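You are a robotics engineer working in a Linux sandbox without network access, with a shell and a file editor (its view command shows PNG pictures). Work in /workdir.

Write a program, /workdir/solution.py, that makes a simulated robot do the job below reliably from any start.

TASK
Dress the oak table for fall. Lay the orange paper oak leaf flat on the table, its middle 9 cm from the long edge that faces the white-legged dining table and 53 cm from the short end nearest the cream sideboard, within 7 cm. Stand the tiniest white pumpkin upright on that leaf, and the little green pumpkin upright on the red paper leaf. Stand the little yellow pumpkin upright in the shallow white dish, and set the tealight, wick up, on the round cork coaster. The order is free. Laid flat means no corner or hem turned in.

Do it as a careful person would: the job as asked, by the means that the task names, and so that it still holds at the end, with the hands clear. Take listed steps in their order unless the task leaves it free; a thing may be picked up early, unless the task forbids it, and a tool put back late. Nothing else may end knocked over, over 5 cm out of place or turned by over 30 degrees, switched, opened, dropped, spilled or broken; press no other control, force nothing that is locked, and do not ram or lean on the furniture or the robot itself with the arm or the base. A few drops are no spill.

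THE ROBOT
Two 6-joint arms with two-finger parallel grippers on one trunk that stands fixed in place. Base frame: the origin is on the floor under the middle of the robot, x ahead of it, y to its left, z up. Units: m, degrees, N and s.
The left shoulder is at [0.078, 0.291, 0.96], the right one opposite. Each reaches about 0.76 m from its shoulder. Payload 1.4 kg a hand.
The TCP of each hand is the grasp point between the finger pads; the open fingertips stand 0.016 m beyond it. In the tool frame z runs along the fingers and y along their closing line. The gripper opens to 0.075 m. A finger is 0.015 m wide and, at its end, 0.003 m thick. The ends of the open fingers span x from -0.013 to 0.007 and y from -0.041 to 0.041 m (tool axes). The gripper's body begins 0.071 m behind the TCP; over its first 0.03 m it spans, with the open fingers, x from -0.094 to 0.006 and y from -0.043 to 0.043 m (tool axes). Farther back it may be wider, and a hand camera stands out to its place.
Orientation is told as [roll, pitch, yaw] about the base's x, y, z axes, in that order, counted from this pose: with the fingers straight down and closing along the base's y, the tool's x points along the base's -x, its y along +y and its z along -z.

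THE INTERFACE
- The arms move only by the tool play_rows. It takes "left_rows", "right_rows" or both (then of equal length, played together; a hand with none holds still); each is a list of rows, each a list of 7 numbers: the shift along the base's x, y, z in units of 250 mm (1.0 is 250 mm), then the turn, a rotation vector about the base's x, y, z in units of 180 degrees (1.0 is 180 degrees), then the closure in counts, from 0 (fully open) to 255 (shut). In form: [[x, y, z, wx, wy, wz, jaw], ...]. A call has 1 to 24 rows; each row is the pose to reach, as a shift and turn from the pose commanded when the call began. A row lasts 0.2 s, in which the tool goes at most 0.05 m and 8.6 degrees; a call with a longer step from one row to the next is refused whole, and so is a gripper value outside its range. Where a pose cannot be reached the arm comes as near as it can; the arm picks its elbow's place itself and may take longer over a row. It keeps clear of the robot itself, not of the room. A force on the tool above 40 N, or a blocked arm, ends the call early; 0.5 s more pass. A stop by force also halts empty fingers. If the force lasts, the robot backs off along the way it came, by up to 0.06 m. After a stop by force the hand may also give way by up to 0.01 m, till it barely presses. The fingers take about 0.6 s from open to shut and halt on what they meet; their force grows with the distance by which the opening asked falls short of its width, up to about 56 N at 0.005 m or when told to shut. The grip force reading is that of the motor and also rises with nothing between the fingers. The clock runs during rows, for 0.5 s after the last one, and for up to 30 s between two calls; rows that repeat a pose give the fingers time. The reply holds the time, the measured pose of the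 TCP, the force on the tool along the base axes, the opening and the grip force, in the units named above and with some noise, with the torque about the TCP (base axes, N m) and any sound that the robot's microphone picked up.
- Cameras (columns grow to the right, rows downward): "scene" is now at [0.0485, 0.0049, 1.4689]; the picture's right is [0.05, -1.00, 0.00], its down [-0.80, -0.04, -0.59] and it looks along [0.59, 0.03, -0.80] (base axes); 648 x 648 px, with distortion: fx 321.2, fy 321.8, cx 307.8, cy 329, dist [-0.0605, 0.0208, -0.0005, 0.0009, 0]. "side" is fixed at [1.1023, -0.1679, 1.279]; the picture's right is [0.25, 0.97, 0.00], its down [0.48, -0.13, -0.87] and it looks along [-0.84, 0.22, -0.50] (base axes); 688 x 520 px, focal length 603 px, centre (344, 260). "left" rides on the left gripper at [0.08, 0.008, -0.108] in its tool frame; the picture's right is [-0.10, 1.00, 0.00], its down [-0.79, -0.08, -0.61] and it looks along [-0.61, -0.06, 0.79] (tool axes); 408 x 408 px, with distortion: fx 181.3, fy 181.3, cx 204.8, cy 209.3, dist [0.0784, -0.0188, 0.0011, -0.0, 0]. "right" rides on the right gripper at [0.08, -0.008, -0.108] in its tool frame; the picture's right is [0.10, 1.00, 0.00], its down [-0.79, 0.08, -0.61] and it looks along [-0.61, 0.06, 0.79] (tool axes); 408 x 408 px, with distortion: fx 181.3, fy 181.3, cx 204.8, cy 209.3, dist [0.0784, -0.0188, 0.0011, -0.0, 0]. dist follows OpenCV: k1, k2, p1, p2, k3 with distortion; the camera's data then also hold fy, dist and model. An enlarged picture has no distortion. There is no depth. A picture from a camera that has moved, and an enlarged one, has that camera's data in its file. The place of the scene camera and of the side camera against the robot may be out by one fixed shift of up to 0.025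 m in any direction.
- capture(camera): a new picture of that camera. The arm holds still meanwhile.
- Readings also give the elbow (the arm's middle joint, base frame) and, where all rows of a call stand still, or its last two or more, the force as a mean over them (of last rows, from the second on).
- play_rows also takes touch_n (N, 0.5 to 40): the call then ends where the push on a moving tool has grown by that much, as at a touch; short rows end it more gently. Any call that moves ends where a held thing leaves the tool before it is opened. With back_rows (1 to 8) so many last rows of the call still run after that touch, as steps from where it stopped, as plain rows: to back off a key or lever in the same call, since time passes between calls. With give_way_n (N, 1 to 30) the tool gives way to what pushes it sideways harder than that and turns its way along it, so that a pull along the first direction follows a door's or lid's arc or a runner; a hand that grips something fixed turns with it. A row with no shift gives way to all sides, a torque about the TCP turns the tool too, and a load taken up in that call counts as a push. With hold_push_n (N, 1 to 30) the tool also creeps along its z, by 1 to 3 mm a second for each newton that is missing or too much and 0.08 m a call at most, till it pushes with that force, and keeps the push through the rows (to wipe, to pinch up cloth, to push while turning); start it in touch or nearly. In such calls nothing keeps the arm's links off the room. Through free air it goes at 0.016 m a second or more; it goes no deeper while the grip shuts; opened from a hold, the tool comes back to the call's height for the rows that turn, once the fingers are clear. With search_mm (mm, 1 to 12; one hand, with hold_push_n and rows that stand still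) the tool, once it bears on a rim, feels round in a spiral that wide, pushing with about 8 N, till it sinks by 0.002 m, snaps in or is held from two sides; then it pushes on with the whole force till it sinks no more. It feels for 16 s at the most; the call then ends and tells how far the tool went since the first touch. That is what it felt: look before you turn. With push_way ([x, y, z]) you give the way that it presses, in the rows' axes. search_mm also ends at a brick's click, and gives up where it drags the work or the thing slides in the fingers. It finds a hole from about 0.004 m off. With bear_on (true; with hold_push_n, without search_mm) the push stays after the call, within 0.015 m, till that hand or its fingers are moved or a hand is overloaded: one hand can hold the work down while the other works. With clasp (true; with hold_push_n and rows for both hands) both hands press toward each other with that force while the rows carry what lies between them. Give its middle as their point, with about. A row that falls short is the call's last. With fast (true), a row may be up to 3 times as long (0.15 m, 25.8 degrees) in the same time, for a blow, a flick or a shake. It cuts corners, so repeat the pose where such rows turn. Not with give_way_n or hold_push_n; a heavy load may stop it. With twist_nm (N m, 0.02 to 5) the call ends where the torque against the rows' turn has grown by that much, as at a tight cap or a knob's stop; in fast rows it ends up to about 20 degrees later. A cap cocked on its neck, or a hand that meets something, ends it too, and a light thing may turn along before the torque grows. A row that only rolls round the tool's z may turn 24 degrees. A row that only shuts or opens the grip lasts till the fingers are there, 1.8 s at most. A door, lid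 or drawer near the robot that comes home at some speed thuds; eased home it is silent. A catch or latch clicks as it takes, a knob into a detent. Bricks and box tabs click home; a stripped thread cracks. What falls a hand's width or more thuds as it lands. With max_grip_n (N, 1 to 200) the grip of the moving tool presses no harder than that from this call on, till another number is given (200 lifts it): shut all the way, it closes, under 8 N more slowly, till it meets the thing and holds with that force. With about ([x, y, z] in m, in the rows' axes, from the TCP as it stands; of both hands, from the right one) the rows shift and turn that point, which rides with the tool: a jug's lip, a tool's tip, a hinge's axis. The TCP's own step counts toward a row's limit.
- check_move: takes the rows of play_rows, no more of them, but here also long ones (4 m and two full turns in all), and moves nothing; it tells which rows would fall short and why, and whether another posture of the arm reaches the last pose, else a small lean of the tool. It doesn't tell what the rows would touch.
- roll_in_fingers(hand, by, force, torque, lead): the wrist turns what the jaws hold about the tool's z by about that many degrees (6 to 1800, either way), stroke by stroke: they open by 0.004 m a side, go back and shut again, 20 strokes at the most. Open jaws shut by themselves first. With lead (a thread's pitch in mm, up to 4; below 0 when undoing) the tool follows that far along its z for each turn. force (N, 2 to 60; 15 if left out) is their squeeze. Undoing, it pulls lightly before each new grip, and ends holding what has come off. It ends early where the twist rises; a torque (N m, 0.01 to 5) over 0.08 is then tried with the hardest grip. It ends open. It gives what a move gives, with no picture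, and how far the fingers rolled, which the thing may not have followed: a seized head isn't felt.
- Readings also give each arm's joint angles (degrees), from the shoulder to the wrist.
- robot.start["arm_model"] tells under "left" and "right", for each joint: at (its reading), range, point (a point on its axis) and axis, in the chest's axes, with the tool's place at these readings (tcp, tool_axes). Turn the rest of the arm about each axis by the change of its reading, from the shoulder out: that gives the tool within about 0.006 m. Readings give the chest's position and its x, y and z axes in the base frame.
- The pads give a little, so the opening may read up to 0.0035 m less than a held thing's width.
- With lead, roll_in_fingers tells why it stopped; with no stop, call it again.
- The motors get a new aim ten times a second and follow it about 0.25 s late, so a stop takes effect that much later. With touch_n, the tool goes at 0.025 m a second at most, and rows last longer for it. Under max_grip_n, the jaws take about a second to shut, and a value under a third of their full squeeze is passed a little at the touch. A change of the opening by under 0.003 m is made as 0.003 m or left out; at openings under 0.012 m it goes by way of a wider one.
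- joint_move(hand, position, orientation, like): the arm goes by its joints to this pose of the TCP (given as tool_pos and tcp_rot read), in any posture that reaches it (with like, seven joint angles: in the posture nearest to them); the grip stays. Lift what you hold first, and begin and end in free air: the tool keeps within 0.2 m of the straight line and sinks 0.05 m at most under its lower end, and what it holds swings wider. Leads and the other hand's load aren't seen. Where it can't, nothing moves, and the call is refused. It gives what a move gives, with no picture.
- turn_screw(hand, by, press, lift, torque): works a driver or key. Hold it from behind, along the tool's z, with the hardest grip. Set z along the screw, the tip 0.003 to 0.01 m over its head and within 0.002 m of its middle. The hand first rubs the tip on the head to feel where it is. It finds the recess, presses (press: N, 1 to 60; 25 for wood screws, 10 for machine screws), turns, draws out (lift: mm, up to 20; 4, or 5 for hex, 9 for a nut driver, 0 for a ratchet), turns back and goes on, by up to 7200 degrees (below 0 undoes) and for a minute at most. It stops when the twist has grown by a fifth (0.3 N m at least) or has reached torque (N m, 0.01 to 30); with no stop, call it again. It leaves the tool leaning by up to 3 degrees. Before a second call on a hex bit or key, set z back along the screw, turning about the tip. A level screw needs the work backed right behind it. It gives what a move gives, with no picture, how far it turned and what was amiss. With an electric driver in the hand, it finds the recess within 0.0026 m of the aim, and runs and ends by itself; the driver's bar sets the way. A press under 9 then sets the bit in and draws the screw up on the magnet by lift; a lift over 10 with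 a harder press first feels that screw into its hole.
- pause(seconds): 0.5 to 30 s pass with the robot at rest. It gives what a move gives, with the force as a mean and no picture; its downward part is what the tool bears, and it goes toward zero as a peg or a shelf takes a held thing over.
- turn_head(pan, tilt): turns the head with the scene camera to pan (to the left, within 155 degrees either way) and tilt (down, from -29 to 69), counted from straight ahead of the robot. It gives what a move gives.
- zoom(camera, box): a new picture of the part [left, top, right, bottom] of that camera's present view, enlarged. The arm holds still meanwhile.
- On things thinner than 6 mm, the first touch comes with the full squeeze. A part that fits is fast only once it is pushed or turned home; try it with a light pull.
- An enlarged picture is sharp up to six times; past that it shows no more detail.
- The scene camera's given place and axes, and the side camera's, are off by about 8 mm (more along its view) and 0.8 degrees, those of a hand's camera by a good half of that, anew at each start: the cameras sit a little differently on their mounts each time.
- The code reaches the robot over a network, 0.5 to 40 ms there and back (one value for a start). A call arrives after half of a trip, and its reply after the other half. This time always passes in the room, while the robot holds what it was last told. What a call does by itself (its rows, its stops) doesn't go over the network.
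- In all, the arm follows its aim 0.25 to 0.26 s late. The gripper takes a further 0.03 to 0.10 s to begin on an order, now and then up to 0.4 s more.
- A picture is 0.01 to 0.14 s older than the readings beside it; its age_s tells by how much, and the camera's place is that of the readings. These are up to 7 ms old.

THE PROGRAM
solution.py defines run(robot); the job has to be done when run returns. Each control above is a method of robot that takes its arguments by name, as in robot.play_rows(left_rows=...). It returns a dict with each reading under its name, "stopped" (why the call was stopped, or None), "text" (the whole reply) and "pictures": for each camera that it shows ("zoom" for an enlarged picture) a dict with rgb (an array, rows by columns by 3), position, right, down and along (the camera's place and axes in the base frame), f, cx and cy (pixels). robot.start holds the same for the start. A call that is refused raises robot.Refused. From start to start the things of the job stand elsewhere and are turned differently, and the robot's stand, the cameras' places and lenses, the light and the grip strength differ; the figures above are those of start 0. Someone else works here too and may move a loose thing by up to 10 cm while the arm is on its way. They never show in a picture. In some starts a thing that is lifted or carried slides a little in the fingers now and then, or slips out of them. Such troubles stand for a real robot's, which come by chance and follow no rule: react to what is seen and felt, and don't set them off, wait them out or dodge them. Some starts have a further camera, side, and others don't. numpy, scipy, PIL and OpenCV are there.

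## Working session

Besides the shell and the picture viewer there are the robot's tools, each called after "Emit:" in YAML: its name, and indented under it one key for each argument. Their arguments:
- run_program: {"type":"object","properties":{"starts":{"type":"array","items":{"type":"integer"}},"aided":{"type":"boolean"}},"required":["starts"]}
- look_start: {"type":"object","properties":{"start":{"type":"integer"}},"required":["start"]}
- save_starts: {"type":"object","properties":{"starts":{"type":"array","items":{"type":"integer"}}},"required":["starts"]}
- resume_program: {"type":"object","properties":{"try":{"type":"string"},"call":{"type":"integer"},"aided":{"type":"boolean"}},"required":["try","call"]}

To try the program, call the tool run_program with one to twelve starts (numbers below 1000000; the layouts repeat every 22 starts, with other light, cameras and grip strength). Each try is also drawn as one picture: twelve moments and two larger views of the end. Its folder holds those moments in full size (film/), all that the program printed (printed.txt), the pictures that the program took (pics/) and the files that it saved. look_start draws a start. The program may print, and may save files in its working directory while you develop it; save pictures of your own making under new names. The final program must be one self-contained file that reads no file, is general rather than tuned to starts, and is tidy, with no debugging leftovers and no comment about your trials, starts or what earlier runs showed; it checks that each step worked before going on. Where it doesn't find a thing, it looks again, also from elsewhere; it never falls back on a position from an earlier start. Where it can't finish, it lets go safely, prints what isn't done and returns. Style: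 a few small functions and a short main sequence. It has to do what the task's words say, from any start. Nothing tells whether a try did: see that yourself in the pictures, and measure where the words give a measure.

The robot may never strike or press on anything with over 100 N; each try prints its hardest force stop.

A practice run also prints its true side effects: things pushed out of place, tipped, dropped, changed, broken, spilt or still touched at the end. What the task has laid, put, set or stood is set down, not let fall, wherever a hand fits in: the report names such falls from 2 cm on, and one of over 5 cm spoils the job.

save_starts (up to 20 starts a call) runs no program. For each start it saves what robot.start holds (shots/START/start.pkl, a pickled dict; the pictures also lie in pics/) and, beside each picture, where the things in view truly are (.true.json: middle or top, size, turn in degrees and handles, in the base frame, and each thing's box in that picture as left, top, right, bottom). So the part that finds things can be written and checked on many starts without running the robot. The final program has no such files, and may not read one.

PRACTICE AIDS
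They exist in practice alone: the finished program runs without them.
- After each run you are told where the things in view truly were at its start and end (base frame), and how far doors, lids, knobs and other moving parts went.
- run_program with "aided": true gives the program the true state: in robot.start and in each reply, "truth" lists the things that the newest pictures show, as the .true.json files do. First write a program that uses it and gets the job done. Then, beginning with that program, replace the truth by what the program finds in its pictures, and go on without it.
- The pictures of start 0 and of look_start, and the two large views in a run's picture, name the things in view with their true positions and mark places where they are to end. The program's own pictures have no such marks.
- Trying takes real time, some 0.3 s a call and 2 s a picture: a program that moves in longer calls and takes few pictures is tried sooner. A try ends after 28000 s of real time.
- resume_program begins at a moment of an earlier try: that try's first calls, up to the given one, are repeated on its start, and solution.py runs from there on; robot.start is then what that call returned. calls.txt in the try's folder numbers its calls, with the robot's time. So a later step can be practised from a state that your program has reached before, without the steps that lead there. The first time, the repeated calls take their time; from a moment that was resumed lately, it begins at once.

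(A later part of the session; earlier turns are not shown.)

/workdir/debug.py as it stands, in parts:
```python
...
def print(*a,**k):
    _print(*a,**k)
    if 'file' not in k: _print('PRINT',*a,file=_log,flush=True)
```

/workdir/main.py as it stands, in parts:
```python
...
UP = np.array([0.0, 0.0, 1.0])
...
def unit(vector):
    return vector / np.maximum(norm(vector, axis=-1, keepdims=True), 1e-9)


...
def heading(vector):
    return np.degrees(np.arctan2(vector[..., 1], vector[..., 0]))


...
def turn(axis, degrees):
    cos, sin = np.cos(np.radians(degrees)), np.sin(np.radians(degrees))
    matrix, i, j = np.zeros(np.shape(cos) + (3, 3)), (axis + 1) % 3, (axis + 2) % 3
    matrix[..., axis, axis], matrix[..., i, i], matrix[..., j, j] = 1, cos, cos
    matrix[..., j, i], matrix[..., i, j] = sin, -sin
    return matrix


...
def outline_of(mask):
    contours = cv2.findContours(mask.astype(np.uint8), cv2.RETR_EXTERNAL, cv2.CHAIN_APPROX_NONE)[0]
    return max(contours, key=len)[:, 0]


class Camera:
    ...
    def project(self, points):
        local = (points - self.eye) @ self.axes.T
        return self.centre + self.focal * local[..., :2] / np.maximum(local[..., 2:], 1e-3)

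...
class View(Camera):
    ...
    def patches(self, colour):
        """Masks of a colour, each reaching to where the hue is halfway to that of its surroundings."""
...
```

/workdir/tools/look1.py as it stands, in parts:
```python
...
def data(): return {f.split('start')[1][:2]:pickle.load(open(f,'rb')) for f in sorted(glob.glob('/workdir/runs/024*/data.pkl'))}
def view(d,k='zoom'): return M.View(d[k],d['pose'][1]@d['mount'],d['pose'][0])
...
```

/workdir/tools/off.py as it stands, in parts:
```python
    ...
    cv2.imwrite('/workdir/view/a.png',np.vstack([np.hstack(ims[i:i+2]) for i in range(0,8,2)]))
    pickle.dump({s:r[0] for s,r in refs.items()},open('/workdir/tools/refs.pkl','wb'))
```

```bash
cd /workdir && sed -n 780,1090p main.py; cat debug.py; cat build.sh
```

```text
        needed = np.clip(room(first, last, 2) - 0.002, TIGHT, ROOMY)
        for aside in (0, 0.04, -0.04, 0.08, -0.08, 0.12, -0.12):
            middle = tcp + aside * across, axes
            if min(room(first, middle), room(middle, last)) >= needed:
                return [first, middle, last]
    return None


def plan_carry(scene, name, goal, slack=0):
    """The best way to carry a thing so that it stays upright, or comes as near to it as can be."""
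    hold, obstacles, steps = grasp_of(name), scene.obstacles(but=name), []
    stem = scene.stem(name)
    for side, shoulder in SHOULDERS.items():
        starts = stances(side, foot_of(scene, name), hold, obstacles)
        for short in np.arange(0, slack + 0.001, 0.007) if len(starts.tcp) else ():
            spot = goal + short * unit(flat(shoulder - goal))
            ends = stances(side, spot, hold, obstacles)
            lean = angle_of((stem @ starts.axes) @ (UP @ ends.axes).T)
            merits = starts.merit[:, None], ends.merit[None]
            total = np.minimum(*merits) + 0.2 * np.add(*merits) - 6e-4 * lean - 0.1 * short - 18 * short ** 2
            total[lean > angle_of(stem[2]) + 3] = -np.inf
            if np.isfinite(total).any():
                here, there = np.unravel_index(total.argmax(), total.shape)
                steps.append(Step(total.max(), min(starts.room[here], ends.room[there]), carry, side, name, hold,
                                  (starts.tcp[here], starts.axes[here]), (ends.tcp[there], ends.axes[there]), spot))
    return next((step for step in best_first(steps)
                 if route(step.side, name, hold, step.start, step.end, obstacles)), None)


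def plan_slide(scene, name, goal, slack=0):
    """The best way to slide a leaf under the shut fingertips, which press ahead of its middle."""
    hold, obstacles, foot, steps = PRESS, scene.obstacles(but=name), foot_of(scene, name), []
    ahead, radius = unit(goal - foot), KINDS[name].radius
    for side in SHOULDERS:
        tcp, axes, room, merit = stances(side, foot + 0.35 * radius * ahead, hold, obstacles)
        for short in np.unique(np.linspace(0, slack, 4)) if len(tcp) else ():
            way = np.linspace(0, 1, 10)[1:, None] * (goal - short * ahead - foot)
            beside = obstacles.query(foot + way[3:] + 0.004 * UP)[0].min() - radius
            rooms = [room_at(side, tcp + by, axes, hand_spheres(0), obstacles) for by in way[::2]]
            least = np.minimum(np.min([room, *rooms], 0), beside + TIGHT)
            total = least + merit - room - 0.25 * short
            best = total.argmax()
            steps.append(Step(total[best], least[best], slide, side, name, hold, (tcp[best], axes[best]),
                              (tcp[best] + way[-1], axes[best]), foot + way[-1]))
    return best_step(steps)


def plan_rake(scene, name):
    """The best way to draw a low thing nearer under shut fingers that lie on their side across it."""
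    obstacles, foot, steps = scene.obstacles(but=name, also='coaster'), foot_of(scene, name), []
    if min(norm(flat(foot - shoulder)) for shoulder in SHOULDERS.values()) < 0.675:
        return None
    for side, shoulder in SHOULDERS.items():
        tcp, axes, room, merit = stances(side, foot + 0.008 * unit(flat(shoulder - foot)), RAKE, obstacles)
        if len(tcp):
            outward, past = stretch_from(side, tcp, axes)
            least = np.min([room_at(side, tcp + by[:, None] * outward, axes, hand_spheres(0), obstacles)
                            for by in (past, past - STROKE / 2, past - STROKE)], 0)
            total = np.minimum(room, least) + merit - room + past + 0.05 * outward @ unit(foot - shoulder) - 0.15
            best = np.argmax(total - (least < TIGHT))
            steps.append(Step(total[best], least[best], rake, side, name, RAKE, (tcp[best], axes[best]), None,
                              foot - max(past[best], 0.015) * outward[best]))
    return best_step(steps)


def stretch_from(side, tcp, axes):
    """The level direction of the fingers, and how much of a stroke the arm can go on that way."""
    return unit(flat(axes[..., 2])), np.minimum(joints_for(side, tcp, axes)[1], STROKE)


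def best_first(steps):
    return sorted((step for step in steps if step.room >= TIGHT), key=lambda step: -step.merit)


def best_step(steps):
    return next(iter(best_first(steps)), None)


def free_spots(scene, name):
    """Bare places on the table for a thing; first those that are near it and easy for both arms."""
    spots = scene.corner + np.mgrid[0.07:0.45:0.03, 0.07:0.7:0.03].reshape(2, -1).T @ scene.axes
    gaps = [norm(flat(spots - place), axis=1) - KINDS[other].radius
            for other, place in scene.places.items() if other != name]
    gaps += [scene.obstacles(but=name).query(spots)[0] - 0.02]
    from_here = norm(flat(spots - scene.place(name)), axis=1)
    reach = np.max([norm(flat(spots - shoulder), axis=1) for shoulder in SHOULDERS.values()], 0)
    free = (np.min(gaps, 0) > KINDS[name].radius + 0.025) & (from_here > 0.03)
    return spots[free][np.argsort((from_here + 2 * np.maximum(reach, 0.62))[free])]


def plan_aside(scene, name, plan_then, job):
    """The best move of a thing to a bare spot, after which `plan_then` finds a step for the job."""
    steps = []
    for spot in free_spots(scene, name)[:50]:
        step = plan_carry(scene, name, spot)
        if then := step and plan_then(scene.changed(name, spot + KINDS[name].level * UP), job):
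            steps.append(step._replace(merit=(step.merit + then.merit) / 2 - 0.03))
        if len(steps) == 8:
            break
    return best_step(steps)


def plan_onto_base(scene, name):
    plan = plan_slide if name == 'oak leaf' else plan_carry
    return plan(scene, name, scene.seat(name), JOBS[name].slack)


def plan_job(scene, name):
    """A job in one step; else its first step, to where the other arm takes over or into reach."""
    if np.isinf(scene.off_base(name)) or JOBS[name].base in scene.open_jobs():
        return None
    if name not in SOLIDS:
        return plan_onto_base(scene, name)
    if any(norm(flat(place - scene.seat(name))) < KINDS[name].radius + KINDS[other].radius
           for other, place in scene.places.items() if other != name and other in SOLIDS):
        return None
    return (plan_onto_base(scene, name) or plan_aside(scene, name, plan_onto_base, name)
            or name == 'tealight' and plan_rake(scene, name))


def next_step(scene, tries):
    """The first job that gains nothing by waiting, else the best; else a move that clears the way."""
    movable = [name for name in JOBS if name in scene.places and tries[name] < MOST_TRIES]
    jobs, waiting = [name for name in scene.open_jobs() if name in movable], []
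    for name in jobs:
        if step := plan_job(scene, name):
            later = plan_job(scene.with_others_done(name), name)
            if not later or later.merit < step.merit + 0.003:
                return step
            waiting.append(step)
    clearing = (plan_aside(scene, other, plan_job, name) for name in jobs for other in movable
                if other != name and other in SOLIDS and plan_job(scene.changed(other, -UP), name))
    return best_step(waiting) or next(filter(None, clearing), None)


# ------------------------------------------------------------------ doing


def backed(pose, distance):
    return pose[0] + distance * way_out(pose[1]), pose[1]


def close_in(arm, head, scene, step, stops, tries):
    """Nears a thing look by look; returns by how much it stands off where it was planned.

    A thing that the head keeps finding in its place is trusted to be there when a look fails.
    """
    (tcp, axes), planned, gap = step.start, scene.place(step.name), np.zeros(3)
    arm.opening = step.hold.opening
    arm.unfold(*backed(step.start, HOVER))
    for back in stops:
        if back < HOVER:
            arm.line(backed((tcp + gap, axes), back), stride=0.015)
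        seen = arm.look().spot(step.name, planned + gap, 0.07 if back == HOVER else 0.02, scene.stem(step.name))
        gap = gap if seen is None else seen - planned
        lost = seen is None and tries < (5 if back == HOVER else 3)
        if lost or norm(flat(gap)) > 0.028 or joints_for(arm.side, tcp + gap, axes)[1] < -0.008:
            head.from_hand = {} if seen is None else {step.name: seen}
            arm.line(backed(arm.pose(), HOVER - back))
            raise Trouble(f'the {step.name} is not where it was thought to be')
    head.shift += flat(gap)
    return gap


def pick_up(arm, name, tcp, axes):
    if name == 'tealight':
        arm.line((tcp + 0.009 * UP, axes), stride=0.008)
        arm.feel_down(0.021)
        arm.line((flat(tcp) + (arm.pose()[0][2] + 0.002) * UP, axes))
    else:
        arm.line((tcp, axes), stride=0.008)
    arm.set_fingers(0)
    if not 1.5 < arm.width() / KINDS[name].radius < 2.3:
        arm.set_fingers(OPEN)
        arm.line(backed(arm.pose(), HOVER), stride=0.015)
        raise Trouble(f'the fingers missed the {name}')


def bring(arm, scene, step, end):
    """Carries the held thing over its goal, and follows the dish if that has been moved.

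    Returns the pose at which to set it down, which is where it stood if the way is barred.
    """
    start = here = arm.pose()
    into_dish, way_back = norm(flat(step.goal - scene.places.get('dish', 0))) < 0.045, []
    for _ in range(3):
        way = route(arm.side, step.name, step.hold, here, end, scene.obstacles(but=step.name))
        if way is None:
            break
        arm.line(way[0], stride=0.01)
        arm.line(*way[1:], stride=0.02)
        if not arm.holds():
            raise Trouble(f'the {step.name} has slipped out')
        seen = arm.look().spot('dish', scene.place('dish'), 0.14) if into_dish else None
        gap = np.zeros(3) if seen is None else flat(seen - scene.place('dish'))
        here, end, way_back = end, (end[0] + gap, end[1]), way[::-1] + way_back
        if norm(gap) < 0.025:
            return end
        scene = scene.changed('dish', scene.place('dish') + gap)
        spheres, obstacles = hand_spheres(step.hold.opening), scene.obstacles(but=step.name)
        if room_at(arm.side, *between(end, end, 1), spheres, obstacles)[0] < 0:
            break
    if way_back:
        arm.line(*way_back, stride=0.02)
    return start


def set_down(arm, hold, tcp, axes):
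    arm.line((tcp + 0.012 * UP, axes), stride=0.008)
    arm.feel_down(0.05)
    arm.set_fingers(hold.opening)
    arm.line(backed(arm.pose(), HOVER), stride=0.012)


def carry(arm, head, scene, step, tries):
    stops = (HOVER, 0.04) if step.name == 'tealight' else (HOVER, 0.04, 0.025)
    gap = close_in(arm, head, scene, step, stops, tries)
    pick_up(arm, step.name, step.start[0] + gap, step.start[1])
    end = step.end[0] + flat(gap) + (arm.pose()[0] - step.start[0]) * UP, step.end[1]
    set_down(arm, step.hold, *bring(arm, scene.shifted(gap), step, end))


def slide(arm, head, scene, step, tries):
    close_in(arm, head, scene, step, (), tries)
    (start, axes), (end, _) = step.start, step.end
    arm.line((start + 0.018 * UP, axes), stride=0.01)
    if not arm.feel_down(0.05):
        raise Trouble(f'the fingers did not meet the {step.name}')
    pressing = (arm.pose()[0][2] - 0.008) * UP
    arm.line((flat(start) + pressing, axes), (flat(end) + pressing, axes), stride=0.008, free=False)
    arm.line((arm.pose()[0] + HOVER * UP, axes), stride=0.012)


def rake(arm, head, scene, step, tries):
    """The less the fingers get past the thing, the less it follows them, and the more strokes it takes."""
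    gap = close_in(arm, head, scene, step, (HOVER, 0.05, 0.03), tries)
    tcp, axes = step.start[0] + gap, step.start[1]
    outward, past = stretch_from(arm.side, tcp, axes)
    far, near = tcp + past * outward, tcp + (past - STROKE) * outward
    for _ in range(1 + int((STROKE - past) / 0.006)):
        arm.line((far + 0.028 * UP, axes), stride=0.012)
        arm.line((far, axes), (near, axes), stride=0.004, free=False)
        arm.line((near + 0.028 * UP, axes), stride=0.012)
    arm.line(backed(arm.pose(), HOVER), stride=0.012)


def look_over(arms, scene, point, height):
    """The view of a hand from some height over a point of the table; None if neither gets there."""
    hold = Hold(np.zeros(3), height, OPEN, np.r_[-20:50:5], [0])
    for arm in sorted(arms.values(), key=lambda arm: norm(point - SHOULDERS[arm.side])):
        tcp, axes, _, merit = stances(arm.side, flat(point) + TABLE * UP, hold, scene.obstacles())
        if len(tcp):
            try:
                arm.unfold(tcp[merit.argmax()], axes[merit.argmax()])
                return arm.look()
            finally:
                arm.park()
    return None


def align(head, arms):
    """Lets a hand see one of the things, for the head camera's measures to be set by."""
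    head.face_work()
    scene = head.survey()
    for name in (name for name in ('dish', 'coaster', *SOLIDS) if name in scene.places):
        view = look_over(arms, scene, scene.place(name), 0.12)
        if view and (seen := view.spot(name, scene.place(name), 0.15)) is not None:
            head.from_hand = {name: seen}
            return


def take_stock(head, arms, before):
    """Surveys the table, and looks with the hands for what the head does not find."""
    scene = head.survey()
    spots = [place for name, place in before.items() if name not in scene.places]
    for spot in spots + [*scene.corner + SEARCH @ scene.axes]:
        missing = [name for name in KINDS if name not in scene.places]
        if missing and (view := look_over(arms, scene, spot, 0.15)):
            known = [(Sighting(2, place), name) for name, place in scene.places.items()]
            found = best_of(known + [(each, name) for name in missing for each in view.find(name, None, 0.01)])
            for name in set(found) & set(missing):
                scene = scene.changed(name, flat(found[name].place) + (TABLE + KINDS[name].level) * UP)
    before.update(scene.places)
    return scene


def attempt(robot, action, *arguments):
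    try:
        return action(*arguments)
    except (Trouble, robot.Refused) as trouble:
        print(f'Trouble: {trouble}')
        return None


def run(robot):
    head, arms = Head(robot), {side: Arm(robot, side) for side in SHOULDERS}
    for arm in arms.values():
        attempt(robot, arm.check_camera)
    attempt(robot, align, head, arms)
    tries, seen = Counter(), {}
    while (scene := attempt(robot, take_stock, head, arms, seen)) and (step := next_step(scene, tries)):
        tries[step.name] += 1
        attempt(robot, step.action, arms[step.side], head, scene, step, tries[step.name])
        attempt(robot, arms[step.side].park)
    left = scene.open_jobs() if scene else JOBS
    print(f'Not in place: {", ".join(left)}.' if left else 'The table is dressed.')


# ================= dev only =================
import time as _time, pickle as _pickle
np.set_printoptions(precision=1, suppress=True, linewidth=200)
_NAMES={'little yellow pumpkin':'yellow pumpkin','little green pumpkin':'green pumpkin','tiny white pumpkin':'white pumpkin','tealight':'tealight','white candle dish':'dish','coaster':'coaster','paper oak leaf':'oak leaf','red paper leaf':'red leaf'}
_T={}; _R=[None]; _log=open('log.txt','w')
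def _p(*a): print(*a,file=_log,flush=True)
class _Robot:
    def __init__(s,r): s.r=r; s.start=r.start; s.Refused=r.Refused; s.n=0; s.t=0; s.pics=[]
    def __getattr__(s,k):
        f=getattr(s.r,k)
        def g(**kw):
            r=f(**kw); s.n+=1; s.t=r.get('time',s.t)
            for t in r.get('truth',()) or ():
                if t['name'] in _NAMES and 'centre' in t: _T[_NAMES[t['name']]]=(np.array(t['centre']),t.get('tilt'))
            if r.get('stopped'): _p('  STOPPED',s.n,r['stopped'][:90])
            if 'sound' in r and r['sound']: _p('  SOUND',s.n,r['sound'])
            if k=='zoom': s.last=r['pictures']['zoom']
            return r
        return g
def _wrap(owner,name,after):
    f=getattr(owner,name) if owner else globals()[name]
    def g(*a,**k):
        r=f(*a,**k); after(r,*a,**k); return r
    setattr(owner,name,g) if owner else globals().__setitem__(name,g)
def _at(): return f'[{_R[0].n} {_R[0].t:.0f}s]'
def _err(n,p): return ((p-_T[n][0])[:2]*1000).round(0) if n in _T else ''
def _survey(sc,head):
    _p(_at(),'survey shift',head.shift*1000,' '.join(f"{n[:3]}{_err(n,p)}" for n,p in sc.places.items()),'MISSING',[n for n in KINDS if n not in sc.places],'off',{n[:3]:round(min(sc.off_base(n),9)*1000) for n in JOBS},'tilts',{n[:3]:t[1] for n,t in _T.items() if t[1]},'tipped',{n[:3]:int(angle_of(a[2])) for n,a in sc.tipped.items()})
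_wrap(Head,'survey',_survey)
def _step(st,sc,tries):
    if st:
        z=st.start[1][:,2]; _p(_at(),'STEP',st.action.__name__,st.name,st.side,f'room {st.room*1000:.0f} tilt {np.degrees(np.arccos(-z[2])):.0f} roll {np.degrees(np.arctan2(st.start[1][2,1],-st.start[1][2,0])):.0f}','from',st.start[0]*1000,'to',st.goal*1000)
_wrap(None,'next_step',_step)
def _follow(r,arm,way,stride=0.03,free=True):
    want=pose_of(arm.side,np.array(way[-1])); p=arm.pose()
    _p(_at(),'   move' if free else '   touch',f'z {p[0][2]*1000:.1f}','err',(p[0]-want[0])*1000,'dq',(arm.joints()-way[-1]).round(2).tolist(),'F',arm.reply[arm.side+'_wrist_force'],f'w {arm.width()*1000:.1f}')
_wrap(Arm,'follow',_follow)
_wrap(Arm,'set_fingers',lambda r,arm,o:_p(_at(),'  fingers',o,f'w {arm.width()*1000:.1f}',arm.reply[arm.side+'_grip_force'],'fr',arm.friction.round(2).tolist()))
_wrap(Arm,'feel_down',lambda r,arm,*a,**k:_p(_at(),'  felt',r,f'z {arm.pose()[0][2]*1000:.1f}'))
_wrap(None,'mount_error',lambda r,*a:_p(_at(),'  mount',None if r is None else r*1000))
def _spot(r,v,name,expected,*a,**k):
    _p(_at(),'  spot',name,None if r is None else ((r-expected)*1000,f'dz {(r[2]-TABLE-KINDS[name].level)*1000:.1f}','vs true',_err(name,r)),'q',[round(float(s.quality),2) for s in v.find(name,expected,0.011)][:1] if r is None or _VERBOSE else '')
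_VERBOSE=True
_wrap(View,'stem_of',lambda r,v,kind,place:_p(_at(),'  stem',kind.colour,(r*100).round(),int(angle_of(r[2]))))
_wrap(View,'spot',_spot)
_run=run
def run(robot):
    _R[0]=_Robot(robot); t=_time.time()
    _run(_R[0]); _p('real',_time.time()-t)
_print=print
def print(*a,**k):
    _print(*a,**k)
    if 'file' not in k: _print('PRINT',*a,file=_log,flush=True)

#!/bin/sh
cd /workdir; if [ "$1" = clean ]; then cp main.py solution.py; else cat main.py debug.py > solution.py; fi; python3 -m py_compile solution.py
```

```bash
cd /workdir && cp main.py old5.py && cat tools/look1.py && cat exp_look.py && cat tools/ed.py && ls runs | tail -20
```

```text
import sys,pickle,glob,cv2,numpy as np; sys.path.insert(0,'/workdir')
import main as M
np.set_printoptions(precision=1,suppress=True,linewidth=200)
def data(): return {f.split('start')[1][:2]:pickle.load(open(f,'rb')) for f in sorted(glob.glob('/workdir/runs/024*/data.pkl'))}
def view(d,k='zoom'): return M.View(d[k],d['pose'][1]@d['mount'],d['pose'][0])
if __name__=='__main__':
    ims=[]
    for s,D in data().items():
        print(s,len(D),D[0]['zoom']['rgb'].shape,D[0]['zoom']['f'],D[0]['full']['f'])
        for d in D:
            if d['back'] not in (.09,.035): continue
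            v=view(d); im=d['zoom']['rgb'][...,::-1].copy()
            for p in v.patches('white'):
                e=M.outline_of(p); im[e[:,1],e[:,0]]=(0,0,255)
            c=np.clip(v.project(d['T']+d['gap']).astype(int),100,308); im=im[c[1]-100:c[1]+100,c[0]-100:c[0]+100].copy()
            cv2.putText(im,f"{s} {d['back']}",(3,12),0,.4,(0,255,0)); ims.append(im)
    ims+=[ims[0]*0]*(-len(ims)%8)
    cv2.imwrite('/workdir/view/a.png',np.vstack([np.hstack(ims[i:i+8]) for i in range(0,len(ims),8)]))



def run(robot):
    robot=_R[0]=_Robot(robot); D=[]
    head=Head(robot); arm=Arm(robot,'right'); arm.check_camera(); Arm(robot,'left').park()
    head.face_work(); sc=head.survey(); T=_T['tealight'][0].copy(); T[2]=TABLE+.015; gap=np.zeros(3)
    if 'tealight' in sc.places: sc=sc.shifted(flat(T-sc.place('tealight')))
    ob=sc.obstacles(but='tealight'); g=grasp_of('tealight')
    for hold in (g._replace(tilts=[46,48,50]),g._replace(tilts=[20,30,40]),RAKE._replace(tilts=[62,64,66],rolls=[90,70]),RAKE._replace(tilts=[60,62,64,66],rolls=[-90])):
        S=stances('right',flat(T)+(TABLE+.012)*UP,hold,ob)
        if not len(S.tcp): continue
        i=S.merit.argmax(); tcp,axes=S.tcp[i]-.012*UP,S.axes[i]; arm.opening=hold.opening
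        arm.unfold(*backed((tcp+gap,axes),HOVER+.02))
        for back in (HOVER+.02,HOVER,.07,.05,.035):
            arm.line(backed((tcp+gap,axes),back),stride=.015); v=arm.look(); full=robot.last
            T=_T['tealight'][0].copy(); T[2]=TABLE+.015
            seen=v.spot('tealight',T+gap,.04)
            if seen is not None and back>.06: gap=seen-T
            px=np.clip((v.project(T+gap)-v.centre)*181.3/v.focal+206,60,348); z=arm.picture([float(x) for x in (*(px-60),*(px+60))])
            D.append(dict(full=full,zoom=z,pose=arm.pose(),mount=arm.mount,T=T,gap=gap.copy(),back=back,seen=seen))
        arm.park()
    _pickle.dump(D,open('data.pkl','wb'))
s=open('/workdir/main.py').read()
def rep(a,b,count=1):
    global s
    assert s.count(a)==count,(s.count(a),a[:80])
    s=s.replace(a,b)
def block(start,end,new):
    global s
    i=s.index(start); j=s.index(end,i+1) if end else len(s)
    s=s[:i]+new+s[j:]
def save(): open('/workdir/main.py','w').write(s)
020_start10
021_start7
022_start10
023_start10
023_start44
023_start45
023_start46
023_start47
023_start50
023_start55
023_start57
023_start58
023_start60
023_start62
023_start7
024_start46
024_start58
024_start60
024_start65
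024_start71
```

```bash
cd /workdir && cat > tools/look2.py <<'EOF'
import sys; sys.path.insert(0,'/workdir/tools')
from look1 import *
from main import *
R=.019
def fit_top(self,patch,expected):
    edge=outline_of(patch); edge=edge[self.blind[edge[:,1],edge[:,0]]==0]
    if len(edge)<20: return None
    rays=self.rays(edge); sight=unit(rays.mean(0)); across=unit(np.cross(sight,UP))
    axes=np.array([across,np.cross(across,sight)]); pts=rays@axes.T/(rays@sight)[:,None]
    size=R/norm(expected-self.eye); pts/=size; px=1/self.focal/size
    def misses(p):
        local=(pts-p[:2])@turn(2,p[4])[:2,:2]/p[2:4]
        r=norm(local,axis=1)
        return ((r-1)*r/norm(local/p[2:4],axis=1)+.5*px)/.03
    p=np.array([0,0,np.ptp(pts[:,0])/2,np.ptp(pts[:,1])/2,0.]); 
    k=np.sqrt(len(pts))
    for loss in ('soft_l1','cauchy'):
        p=least_squares(lambda p:np.r_[misses(p),np.full(10,(p[3]/p[2]+sight[2])/.15),np.full(10,p[4]/15)],p,loss=loss,x_scale=[1,1,1,1,60]).x
    local=(pts-p[:2])@turn(2,p[4])[:2,:2]/p[2:4]
    q=len(set(heading(local[abs(misses(p))<1.6])//15))/24
    return q,self.eye+unit(sight+size*p[:2]@axes)*R/(size*p[2]),p,sight
if __name__=='__main__':
  for s,D in data().items():
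    for d in D:
        out=[]
        for k in ('full','zoom'):
            v=view(d,k); e=d['T']+d['gap']; f=[fit_top(v,p,e) for p in v.patches('white')]; f=[x for x in f if x and norm(x[1]-e)<.07]
            f.sort(key=lambda x:-x[0]+2*norm(x[1]-e))
            out.append('%.2f %-18s d%3.0f e%4.1f'%(f[0][0],((f[0][1]-d['T'])*1000).round().astype(int),norm(f[0][1]-v.eye)*1000,np.degrees(np.arcsin(min(1,f[0][2][3]/f[0][2][2]))+np.arcsin(f[0][3][2]))) if f else 'none')
        print(s,'%.3f'%d['back'],'el%3.0f'%np.degrees(np.arcsin(unit(v.eye-e)[2])),'old %-16s'%(None if d['seen'] is None else ((d['seen']-d['T'])*1000).round().astype(int)),' | '.join(out))
EOF
python3 tools/look2.py
```

```text
46 0.110 el 28 old [-5 -1 -1]       1.00 [-8 -1  0]         d215 e 0.8 | 1.00 [-4  0 -1]         d219 e-0.0
46 0.090 el 25 old [-10  -1   1]    1.00 [-6  0 -1]         d207 e 0.3 | 1.00 [-4  0 -1]         d209 e-0.1
46 0.070 el 20 old [-3 -1 -1]       1.00 [ 1  0 -2]         d203 e 1.0 | 1.00 [-3  0 -2]         d199 e 0.3
46 0.050 el 16 old [-2  0 -2]       1.00 [ 2  0 -3]         d185 e 0.5 | 1.00 [-2  0 -1]         d180 e 0.1
46 0.035 el 13 old [ 3  1 -3]       1.00 [ 9  1 -4]         d180 e 1.4 | 1.00 [ 0  0 -1]         d170 e 0.3
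46 0.110 el 30 old [ 0  2 -3]       1.00 [-1  4 -2]         d225 e 0.8 | 1.00 [-1  3 -2]         d226 e 0.9
46 0.090 el 27 old [ 0  4 -3]       1.00 [ 1  2 -3]         d210 e 1.4 | 1.00 [ 0  3 -2]         d208 e 1.0
46 0.070 el 23 old [ 1  3 -3]       1.00 [ 2  1 -4]         d199 e 1.7 | 1.00 [ 0  3 -2]         d195 e 1.2
46 0.050 el 19 old [ 2  3 -3]       1.00 [ 1  3 -3]         d183 e 1.6 | 1.00 [ 1  4 -2]         d181 e 1.3
46 0.035 el 16 old [ 3  2 -3]       1.00 [ 4  2 -4]         d175 e 1.7 | 1.00 [ 1  4 -2]         d171 e 1.5
46 0.110 el 43 old [-6 -3  0]       1.00 [-10  -4   4]      d225 e-0.9 | 1.00 [-4 -2 -2]         d233 e-1.3
46 0.090 el 41 old [-3 -2 -2]       1.00 [-7 -3  0]         d220 e-0.5 | 1.00 [-3 -1 -3]         d226 e-1.2
46 0.070 el 38 old [ 0 -1 -2]       1.00 [-3 -2 -1]         d204 e-0.3 | 1.00 [-2 -1 -3]         d206 e-1.2
46 0.050 el 35 old [ 2  0 -4]       1.00 [ 0 -1 -3]         d188 e-0.3 | 1.00 [-1 -1 -2]         d187 e-1.1
46 0.035 el 33 old [ 2  0 -2]       0.96 [ 1 -1 -2]         d177 e 0.5 | 1.00 [-1 -1 -2]         d176 e-1.0
58 0.110 el 31 old [-5  5 15]       1.00 [-3  4 13]         d216 e 2.4 | 1.00 [ 0  3 13]         d218 e 2.6
58 0.090 el 30 old [-5  7 15]       1.00 [-1  6 12]         d213 e 2.7 | 1.00 [ 0  6 12]         d214 e 2.5
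58 0.070 el 27 old [-4  4 13]       1.00 [ 0  3 10]         d198 e 2.6 | 1.00 [-1  3 12]         d196 e 2.5
58 0.050 el 22 old [-7  7 10]       1.00 [-5  6  9]         d180 e 0.6 | 0.83 [-17 -20  10]      d188 e 0.2
58 0.035 el 18 old [-7  6  9]       0.83 [-6  6  8]         d181 e-4.1 | 0.83 [-4  4  8]         d184 e-3.0
65 0.110 el 30 old [-5  7 10]       1.00 [-3  6  8]         d217 e 2.2 | 1.00 [0 5 7]            d219 e 1.8
65 0.090 el 29 old [-6 10 11]       1.00 [-4  9  8]         d210 e 2.3 | 1.00 [-1  8  7]         d214 e 1.8
65 0.070 el 26 old [-8  8 10]       0.83 [-2  5  6]         d199 e 2.1 | 1.00 [-1  5  7]         d199 e 1.8
65 0.050 el 18 old [-1  5  7]       1.00 [4 4 5]            d223 e 1.2 | 1.00 [14 14  8]         d230 e 2.3
65 0.035 el 14 old [4 4 6]          0.96 [6 4 6]            d225 e 1.3 | 1.00 [1 4 8]            d220 e 2.3
65 0.110 el 48 old [-5  3 17]       1.00 [-6  2 16]         d233 e 1.6 | 1.00 [ 0  5 10]         d242 e 1.7
65 0.090 el 49 old [-4  0 14]       1.00 [-5  0 13]         d221 e 1.4 | 1.00 [0 2 9]            d228 e 1.4
65 0.070 el 45 old [-3  0 12]       1.00 [-4  0 11]         d204 e 0.9 | 1.00 [-1  2  8]         d208 e 1.6
65 0.050 el 44 old [-3  1 11]       1.00 [-4  1 11]         d184 e 0.6 | 1.00 [-1  2  8]         d188 e 1.7
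65 0.035 el 42 old [-3  0 12]       1.00 [-3  0 10]         d170 e 1.3 | 1.00 [-1  2  8]         d173 e 1.5
65 0.110 el 33 old [ 0  5 10]       1.00 [0 5 9]            d226 e 1.0 | 1.00 [ 0  5 10]         d226 e 1.4
65 0.090 el 29 old [2 3 7]          0.96 [1 3 7]            d212 e 1.1 | 1.00 [-1  5  9]         d209 e 1.3
65 0.070 el 26 old [-1  5  8]       0.96 [1 4 7]            d193 e 0.2 | 1.00 [-1  5  9]         d191 e 1.4
65 0.050 el 22 old [-1  5  8]       0.96 [1 3 6]            d184 e 0.8 | 1.00 [-1  4  9]         d180 e 1.4
65 0.035 el 18 old [-1  4  7]       0.96 [0 3 7]            d172 e 0.8 | 1.00 [-2  4  9]         d169 e 1.5
65 0.110 el 42 old [-4  7  8]       1.00 [-7  8 10]         d230 e 0.1 | 1.00 [-3  7  6]         d235 e 1.1
65 0.090 el 40 old [-5  7  8]       1.00 [-6  7  8]         d218 e 0.8 | 1.00 [-3  7  5]         d222 e 1.1
65 0.070 el 37 old [-5  7  7]       1.00 [-6  7  7]         d202 e 0.5 | 1.00 [-3  6  5]         d205 e 1.2
65 0.050 el 34 old [-6  6  7]       1.00 [-5  6  5]         d187 e 1.7 | 1.00 [-4  6  5]         d188 e 1.3
65 0.035 el 32 old [-6  6  8]       1.00 [-4  5  5]         d176 e 2.0 | 1.00 [-4  6  5]         d175 e 1.4
71 0.110 el 32 old [-1 -1 -1]       1.00 [-6 -3  2]         d222 e-0.7 | 1.00 [-3 -1  0]         d226 e 0.7
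71 0.090 el 29 old [ 1 -1 -2]       1.00 [-3 -3 -1]         d209 e-0.0 | 1.00 [-2 -2  0]         d210 e 0.6
71 0.070 el 25 old [-5 -5  1]       1.00 [-2 -3  0]         d193 e-0.3 | 1.00 [-1 -3  0]         d194 e 0.5
71 0.050 el 21 old [-2 -4 -1]       1.00 [ 1 -3 -2]         d189 e-0.3 | 1.00 [-1 -3  0]         d187 e 0.6
71 0.035 el 18 old [ 3 -2 -2]       1.00 [ 4 -2 -2]         d180 e 0.3 | 1.00 [ 0 -3  0]         d175 e 0.6
71 0.110 el 49 old [-3 -4  5]       1.00 [-7 -6  9]         d234 e-1.5 | 1.00 [-3 -4  5]         d240 e-0.1
71 0.090 el 49 old [-2 -3  4]       1.00 [-6 -4  7]         d219 e-1.2 | 1.00 [-3 -2  4]         d223 e 0.1
71 0.070 el 46 old [-2 -4  4]       1.00 [-5 -5  6]         d203 e-0.9 | 1.00 [-2 -4  4]         d206 e 0.1
71 0.050 el 44 old [ 0 -4  3]       1.00 [-4 -6  5]         d186 e-1.4 | 1.00 [-1 -4  4]         d189 e 0.4
71 0.035 el 42 old [ 0 -2  2]       1.00 [-3 -4  4]         d173 e-1.5 | 1.00 [-2 -2  4]         d175 e 0.3
71 0.110 el 32 old [-1  2  1]       1.00 [-6  0  4]         d229 e-0.6 | 1.00 [-4  1  4]         d230 e 0.5
71 0.090 el 29 old [ 1  2 -1]       1.00 [-4  0  2]         d209 e-0.7 | 1.00 [-4  0  3]         d208 e 0.1
71 0.070 el 25 old [-4 -1  2]       1.00 [-2  0  1]         d195 e-1.0 | 1.00 [-3 -1  3]         d193 e 0.0
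71 0.050 el 22 old [-2 -1  1]       1.00 [ 0 -1  1]         d188 e-0.4 | 1.00 [-2 -1  3]         d186 e 0.1
71 0.035 el 18 old [-3 -2  2]       1.00 [2 0 0]            d180 e 0.5 | 1.00 [-2 -2  3]         d175 e-0.1
71 0.110 el 43 old [-6 -4  4]       1.00 [-9 -5  6]         d235 e-0.0 | 1.00 [-1 -2 -2]         d246 e 0.7
71 0.090 el 41 old [-4 -5  2]       1.00 [-8 -6  5]         d220 e-0.6 | 1.00 [-1 -3 -2]         d231 e 0.8
71 0.070 el 38 old [-3 -5  1]       1.00 [-3 -5  0]         d208 e 1.3 | 1.00 [ 0 -3 -2]         d212 e 0.9
71 0.050 el 36 old [ 0 -4 -1]       1.00 [ 0 -4 -2]         d194 e 0.9 | 1.00 [ 1 -3 -2]         d195 e 1.1
71 0.035 el 33 old [ 1 -4 -2]       1.00 [ 0 -5 -2]         d182 e 0.6 | 1.00 [ 1 -4 -2]         d182 e 1.1
```

```bash
cd /workdir && grep -n -E "move|STOP|spot" runs/024_start65/log.txt | sed -n 4,20p | cut -c1-190; echo; grep -n -E "move|STOP|spot" runs/024_start58/log.txt | sed -n 4,20p | cut -c1-190; python3 - <<'EOF'
import sys; sys.path.insert(0,'/workdir/tools')
from look1 import *
for s,i in (('58',3),('65',3),('65',4),('65',2)):
    d=data()[s][i]; print(s,i,[ (np.array(d[k]['position'])*1000).round(1).tolist() for k in ('full','zoom')],[d[k].get('age_s') for k in ('full','zoom')],d['pose'][0]*1000)
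EOF
```

```text
5:[12 22s]    move z 1067.3 err [0.8 0.8 2.6] dq [-0.25, -0.24, -0.3, 0.04, 0.02, -0.04] F [2.0, -0.3, 0.4] w 75.0
10:[27 41s]    move z 892.8 err [-1.8 -0.5 -0.9] dq [0.04, -0.31, 0.68, -0.41, 0.04, -0.09] F [-0.2, 0.8, 2.8] w 60.1
11:[28 42s]    move z 890.5 err [-2.7 -1.4 -3.2] dq [0.03, -0.02, 0.69, -0.22, -0.09, -0.01] F [-1.1, -0.7, 0.1] w 60.1
12:[29 42s]   spot tealight (array([-5.1,  7.3, 10.5]), 'dz 10.5', 'vs true', array([-5.,  7.])) q [1.0]
13:[31 43s]    move z 884.0 err [-1.4 -0.  -2.4] dq [0.04, 0.16, 0.2, 0.02, 0.12, -0.04] F [-4.1, -3.6, -0.1] w 60.1
14:[32 43s]   spot tealight (array([-1.3,  2.6,  0.1]), 'dz 10.6', 'vs true', array([-6., 10.])) q [1.0]
15:[34 44s]    move z 867.0 err [-0.  -0.7 -1.6] dq [-0.07, 0.33, -0.21, 0.24, -0.02, -0.06] F [2.1, 3.1, 1.4] w 60.1
16:[35 44s]   spot tealight (array([-1.4, -2.2, -0.9]), 'dz 9.7', 'vs true', array([-8.,  8.])) q [0.88]
17:[37 46s]    move z 849.3 err [-0.9 -1.1 -0.6] dq [-0.05, 0.07, -0.12, 0.48, -0.09, 0.06] F [-1.5, 0.1, 1.0] w 60.1
18:[38 46s]   spot tealight (array([ 6.5, -2.7, -3.2]), 'dz 6.5', 'vs true', array([-1.,  5.])) q [0.83]
19:[40 47s]    move z 835.5 err [-0.5 -1.9 -1. ] dq [-0.18, 0.05, 0.1, 0.1, -0.08, 0.15] F [-2.0, 1.5, 2.0] w 60.1
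20:[41 47s]   spot tealight (array([12.2, -3.5, -3.4]), 'dz 6.3', 'vs true', array([4., 4.])) q [0.75]
21:[44 57s]    move z 1067.7 err [-0.2 -0.6  3. ] dq [0.09, -0.03, -0.59, 0.22, -0.05, -0.1] F [2.8, 1.0, -1.1] w 60.1
22:[47 67s]    move z 905.8 err [-2.1 -1.1 -6. ] dq [-0.06, 0.31, 0.7, -0.21, 0.04, -0.08] F [8.4, 2.0, 1.0] w 60.1
23:[48 68s]    move z 906.1 err [-3.4 -0.9 -5.7] dq [0.01, 0.21, 0.78, 0.01, 0.06, -0.11] F [0.3, -0.4, -2.0] w 60.1
24:[49 68s]   spot tealight (array([ 2.6, -5. ,  6.8]), 'dz 16.5', 'vs true', array([-5.,  3.])) q [1.0]
25:[51 69s]    move z 901.2 err [2.9 2.  1.4] dq [0.13, -0.25, 0.3, -1.05, -0.01, -0.01] F [-12.0, -2.0, -2.7] w 60.1

5:[11 21s]    move z 1065.7 err [2.3 0.4 1. ] dq [-0.39, -0.41, 0.17, -0.06, -0.1, 0.01] F [-2.8, 3.7, 4.0] w 74.9
10:[26 39s]    move z 895.1 err [1.  1.7 1.4] dq [0.09, 0.04, -0.3, 0.06, 0.26, -0.16] F [-6.0, -0.3, 1.7] w 60.2
11:[27 40s]    move z 895.7 err [1.4 0.5 2. ] dq [-0.01, 0.02, -0.37, 0.09, 0.1, 0.23] F [-1.9, -0.7, -0.5] w 60.2
12:[28 40s]   spot tealight (array([-4.9,  4.7, 15.1]), 'dz 15.1', 'vs true', array([-5.,  5.])) q [0.96]
13:[30 41s]    move z 891.1 err [-0.6  0.6  0.1] dq [0.04, -0.09, 0.09, 0.08, 0.1, -0.04] F [-7.9, -0.8, -0.3] w 60.2
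14:[31 41s]   spot tealight (array([-0.3,  2.6, -0.3]), 'dz 14.8', 'vs true', array([-5.,  7.])) q [1.0]
15:[33 42s]    move z 872.6 err [ 1.4 -0.  -0.2] dq [-0.05, 0.09, 0.08, -0.54, 0.11, -0.04] F [-10.9, -2.2, 0.7] w 60.2
16:[34 42s]   spot tealight (array([ 1. , -3.1, -1.9]), 'dz 12.9', 'vs true', array([-4.,  4.])) q [0.96]
17:[36 43s]    move z 853.7 err [2.2 0.5 0.6] dq [0.06, 0.27, -0.42, -0.22, -0.18, 0.04] F [-1.3, 0.7, 0.0] w 60.2
18:[37 43s]   spot tealight (array([-3.1,  3.1, -2.9]), 'dz 10.0', 'vs true', array([-7.,  7.])) q [1.0]
19:[39 45s]    move z 839.8 err [1.1 0.4 0.1] dq [0.08, 0.19, -0.28, -0.05, -0.23, 0.13] F [-8.5, -1.5, 1.7] w 60.2
20:[40 45s]   spot tealight (array([-2.3,  2.1, -4.3]), 'dz 8.6', 'vs true', array([-7.,  6.])) q [0.67]
21:[43 55s]    move z 1066.4 err [0.7 0.6 1.7] dq [0.05, -0.34, -0.05, 0.09, 0.02, -0.04] F [-1.6, -3.6, 4.0] w 60.2
58 3 [[538.7, -227.4, 871.1], [538.7, -227.4, 870.9]] [0.023, 0.037] [ 667.4 -262.8  853.7]
65 3 [[367.3, -121.4, 867.6], [367.3, -121.4, 867.6]] [0.028, 0.03] [ 487.7 -178.   849.3]
65 4 [[374.0, -124.7, 853.9], [374.0, -124.7, 853.9]] [0.021, 0.026] [ 494.  -182.   835.5]
65 2 [[361.6, -115.1, 885.4], [361.5, -115.2, 885.3]] [0.029, 0.038] [ 482.  -171.2  867. ]
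```

```bash
cd /workdir && cat > /tmp/v.py <<'EOF'
import sys; sys.path.insert(0,'/workdir/tools')
from look2 import *
ims=[]
for s,i in (('58',3),('58',4),('65',3)):
    d=data()[s][i]; row=[]
    for k in ('full','zoom'):
        v=view(d,k); im=d[k]['rgb'][...,::-1].copy()
        for p in v.patches('white'):
            e=outline_of(p); im[e[:,1],e[:,0]]=(0,0,255)
            f=fit_top(v,p,d['T']+d['gap'])
            if f:
                c=v.project(f[1]+R*turn(2,np.arange(0,360,10))[:,:,0]).astype(int)
                for q in c: cv2.circle(im,tuple(map(int,q)),1,(0,255,0),-1)
                print(s,i,k,round(f[0],2),((f[1]-d['T'])*1000).round())
        row.append(im)
    ims.append(np.vstack(row))
cv2.imwrite('/workdir/view/a.png',np.hstack(ims))
EOF
python3 /tmp/v.py
```

```text
58 3 full 1.0 [-5.  6.  9.]
58 3 full 0.46 [  93. -160.  211.]
58 3 full 0.08 [-137.  105.   83.]
58 3 full 0.33 [-62.  92.  91.]
58 3 full 0.83 [ 73. 138.  47.]
58 3 full 0.12 [-121.   84.   91.]
58 3 full 0.5 [-86.  64. 127.]
58 3 zoom 0.83 [-17. -20.  10.]
58 3 zoom 0.08 [ 29. -82.  56.]
58 3 zoom 0.29 [-68.  68.  74.]
58 4 full 0.83 [-6.  6.  8.]
58 4 full 0.58 [ 75. -89. 130.]
58 4 full 0.08 [-122.  132.   70.]
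58 4 full 0.33 [-71. 124.  75.]
58 4 full 0.75 [ 65. 160.  44.]
58 4 full 0.17 [-78. 118.  80.]
58 4 full 0.12 [-112.  121.   78.]
58 4 zoom 0.83 [-4.  4.  8.]
58 4 zoom 0.58 [ 222. -349.  -19.]
58 4 zoom 0.5 [ 431. -205.  -36.]
58 4 zoom 0.67 [  85. -130.   49.]
58 4 zoom 0.12 [-113.  134.   71.]
65 3 full 0.54 [-17.  95. -56.]
65 3 full 1.0 [4. 4. 5.]
65 3 full 0.5 [  278. -1230.  -160.]
65 3 full 0.42 [-134.   18.   86.]
65 3 full 0.21 [-38.  66.  59.]
65 3 full 0.12 [-204.   44.   75.]
65 3 zoom 1.0 [14. 14.  8.]
65 3 zoom 0.25 [-147.   23.   70.]
65 3 zoom 0.92 [44. 53. 49.]
65 3 zoom 0.08 [-204.   45.   75.]
```

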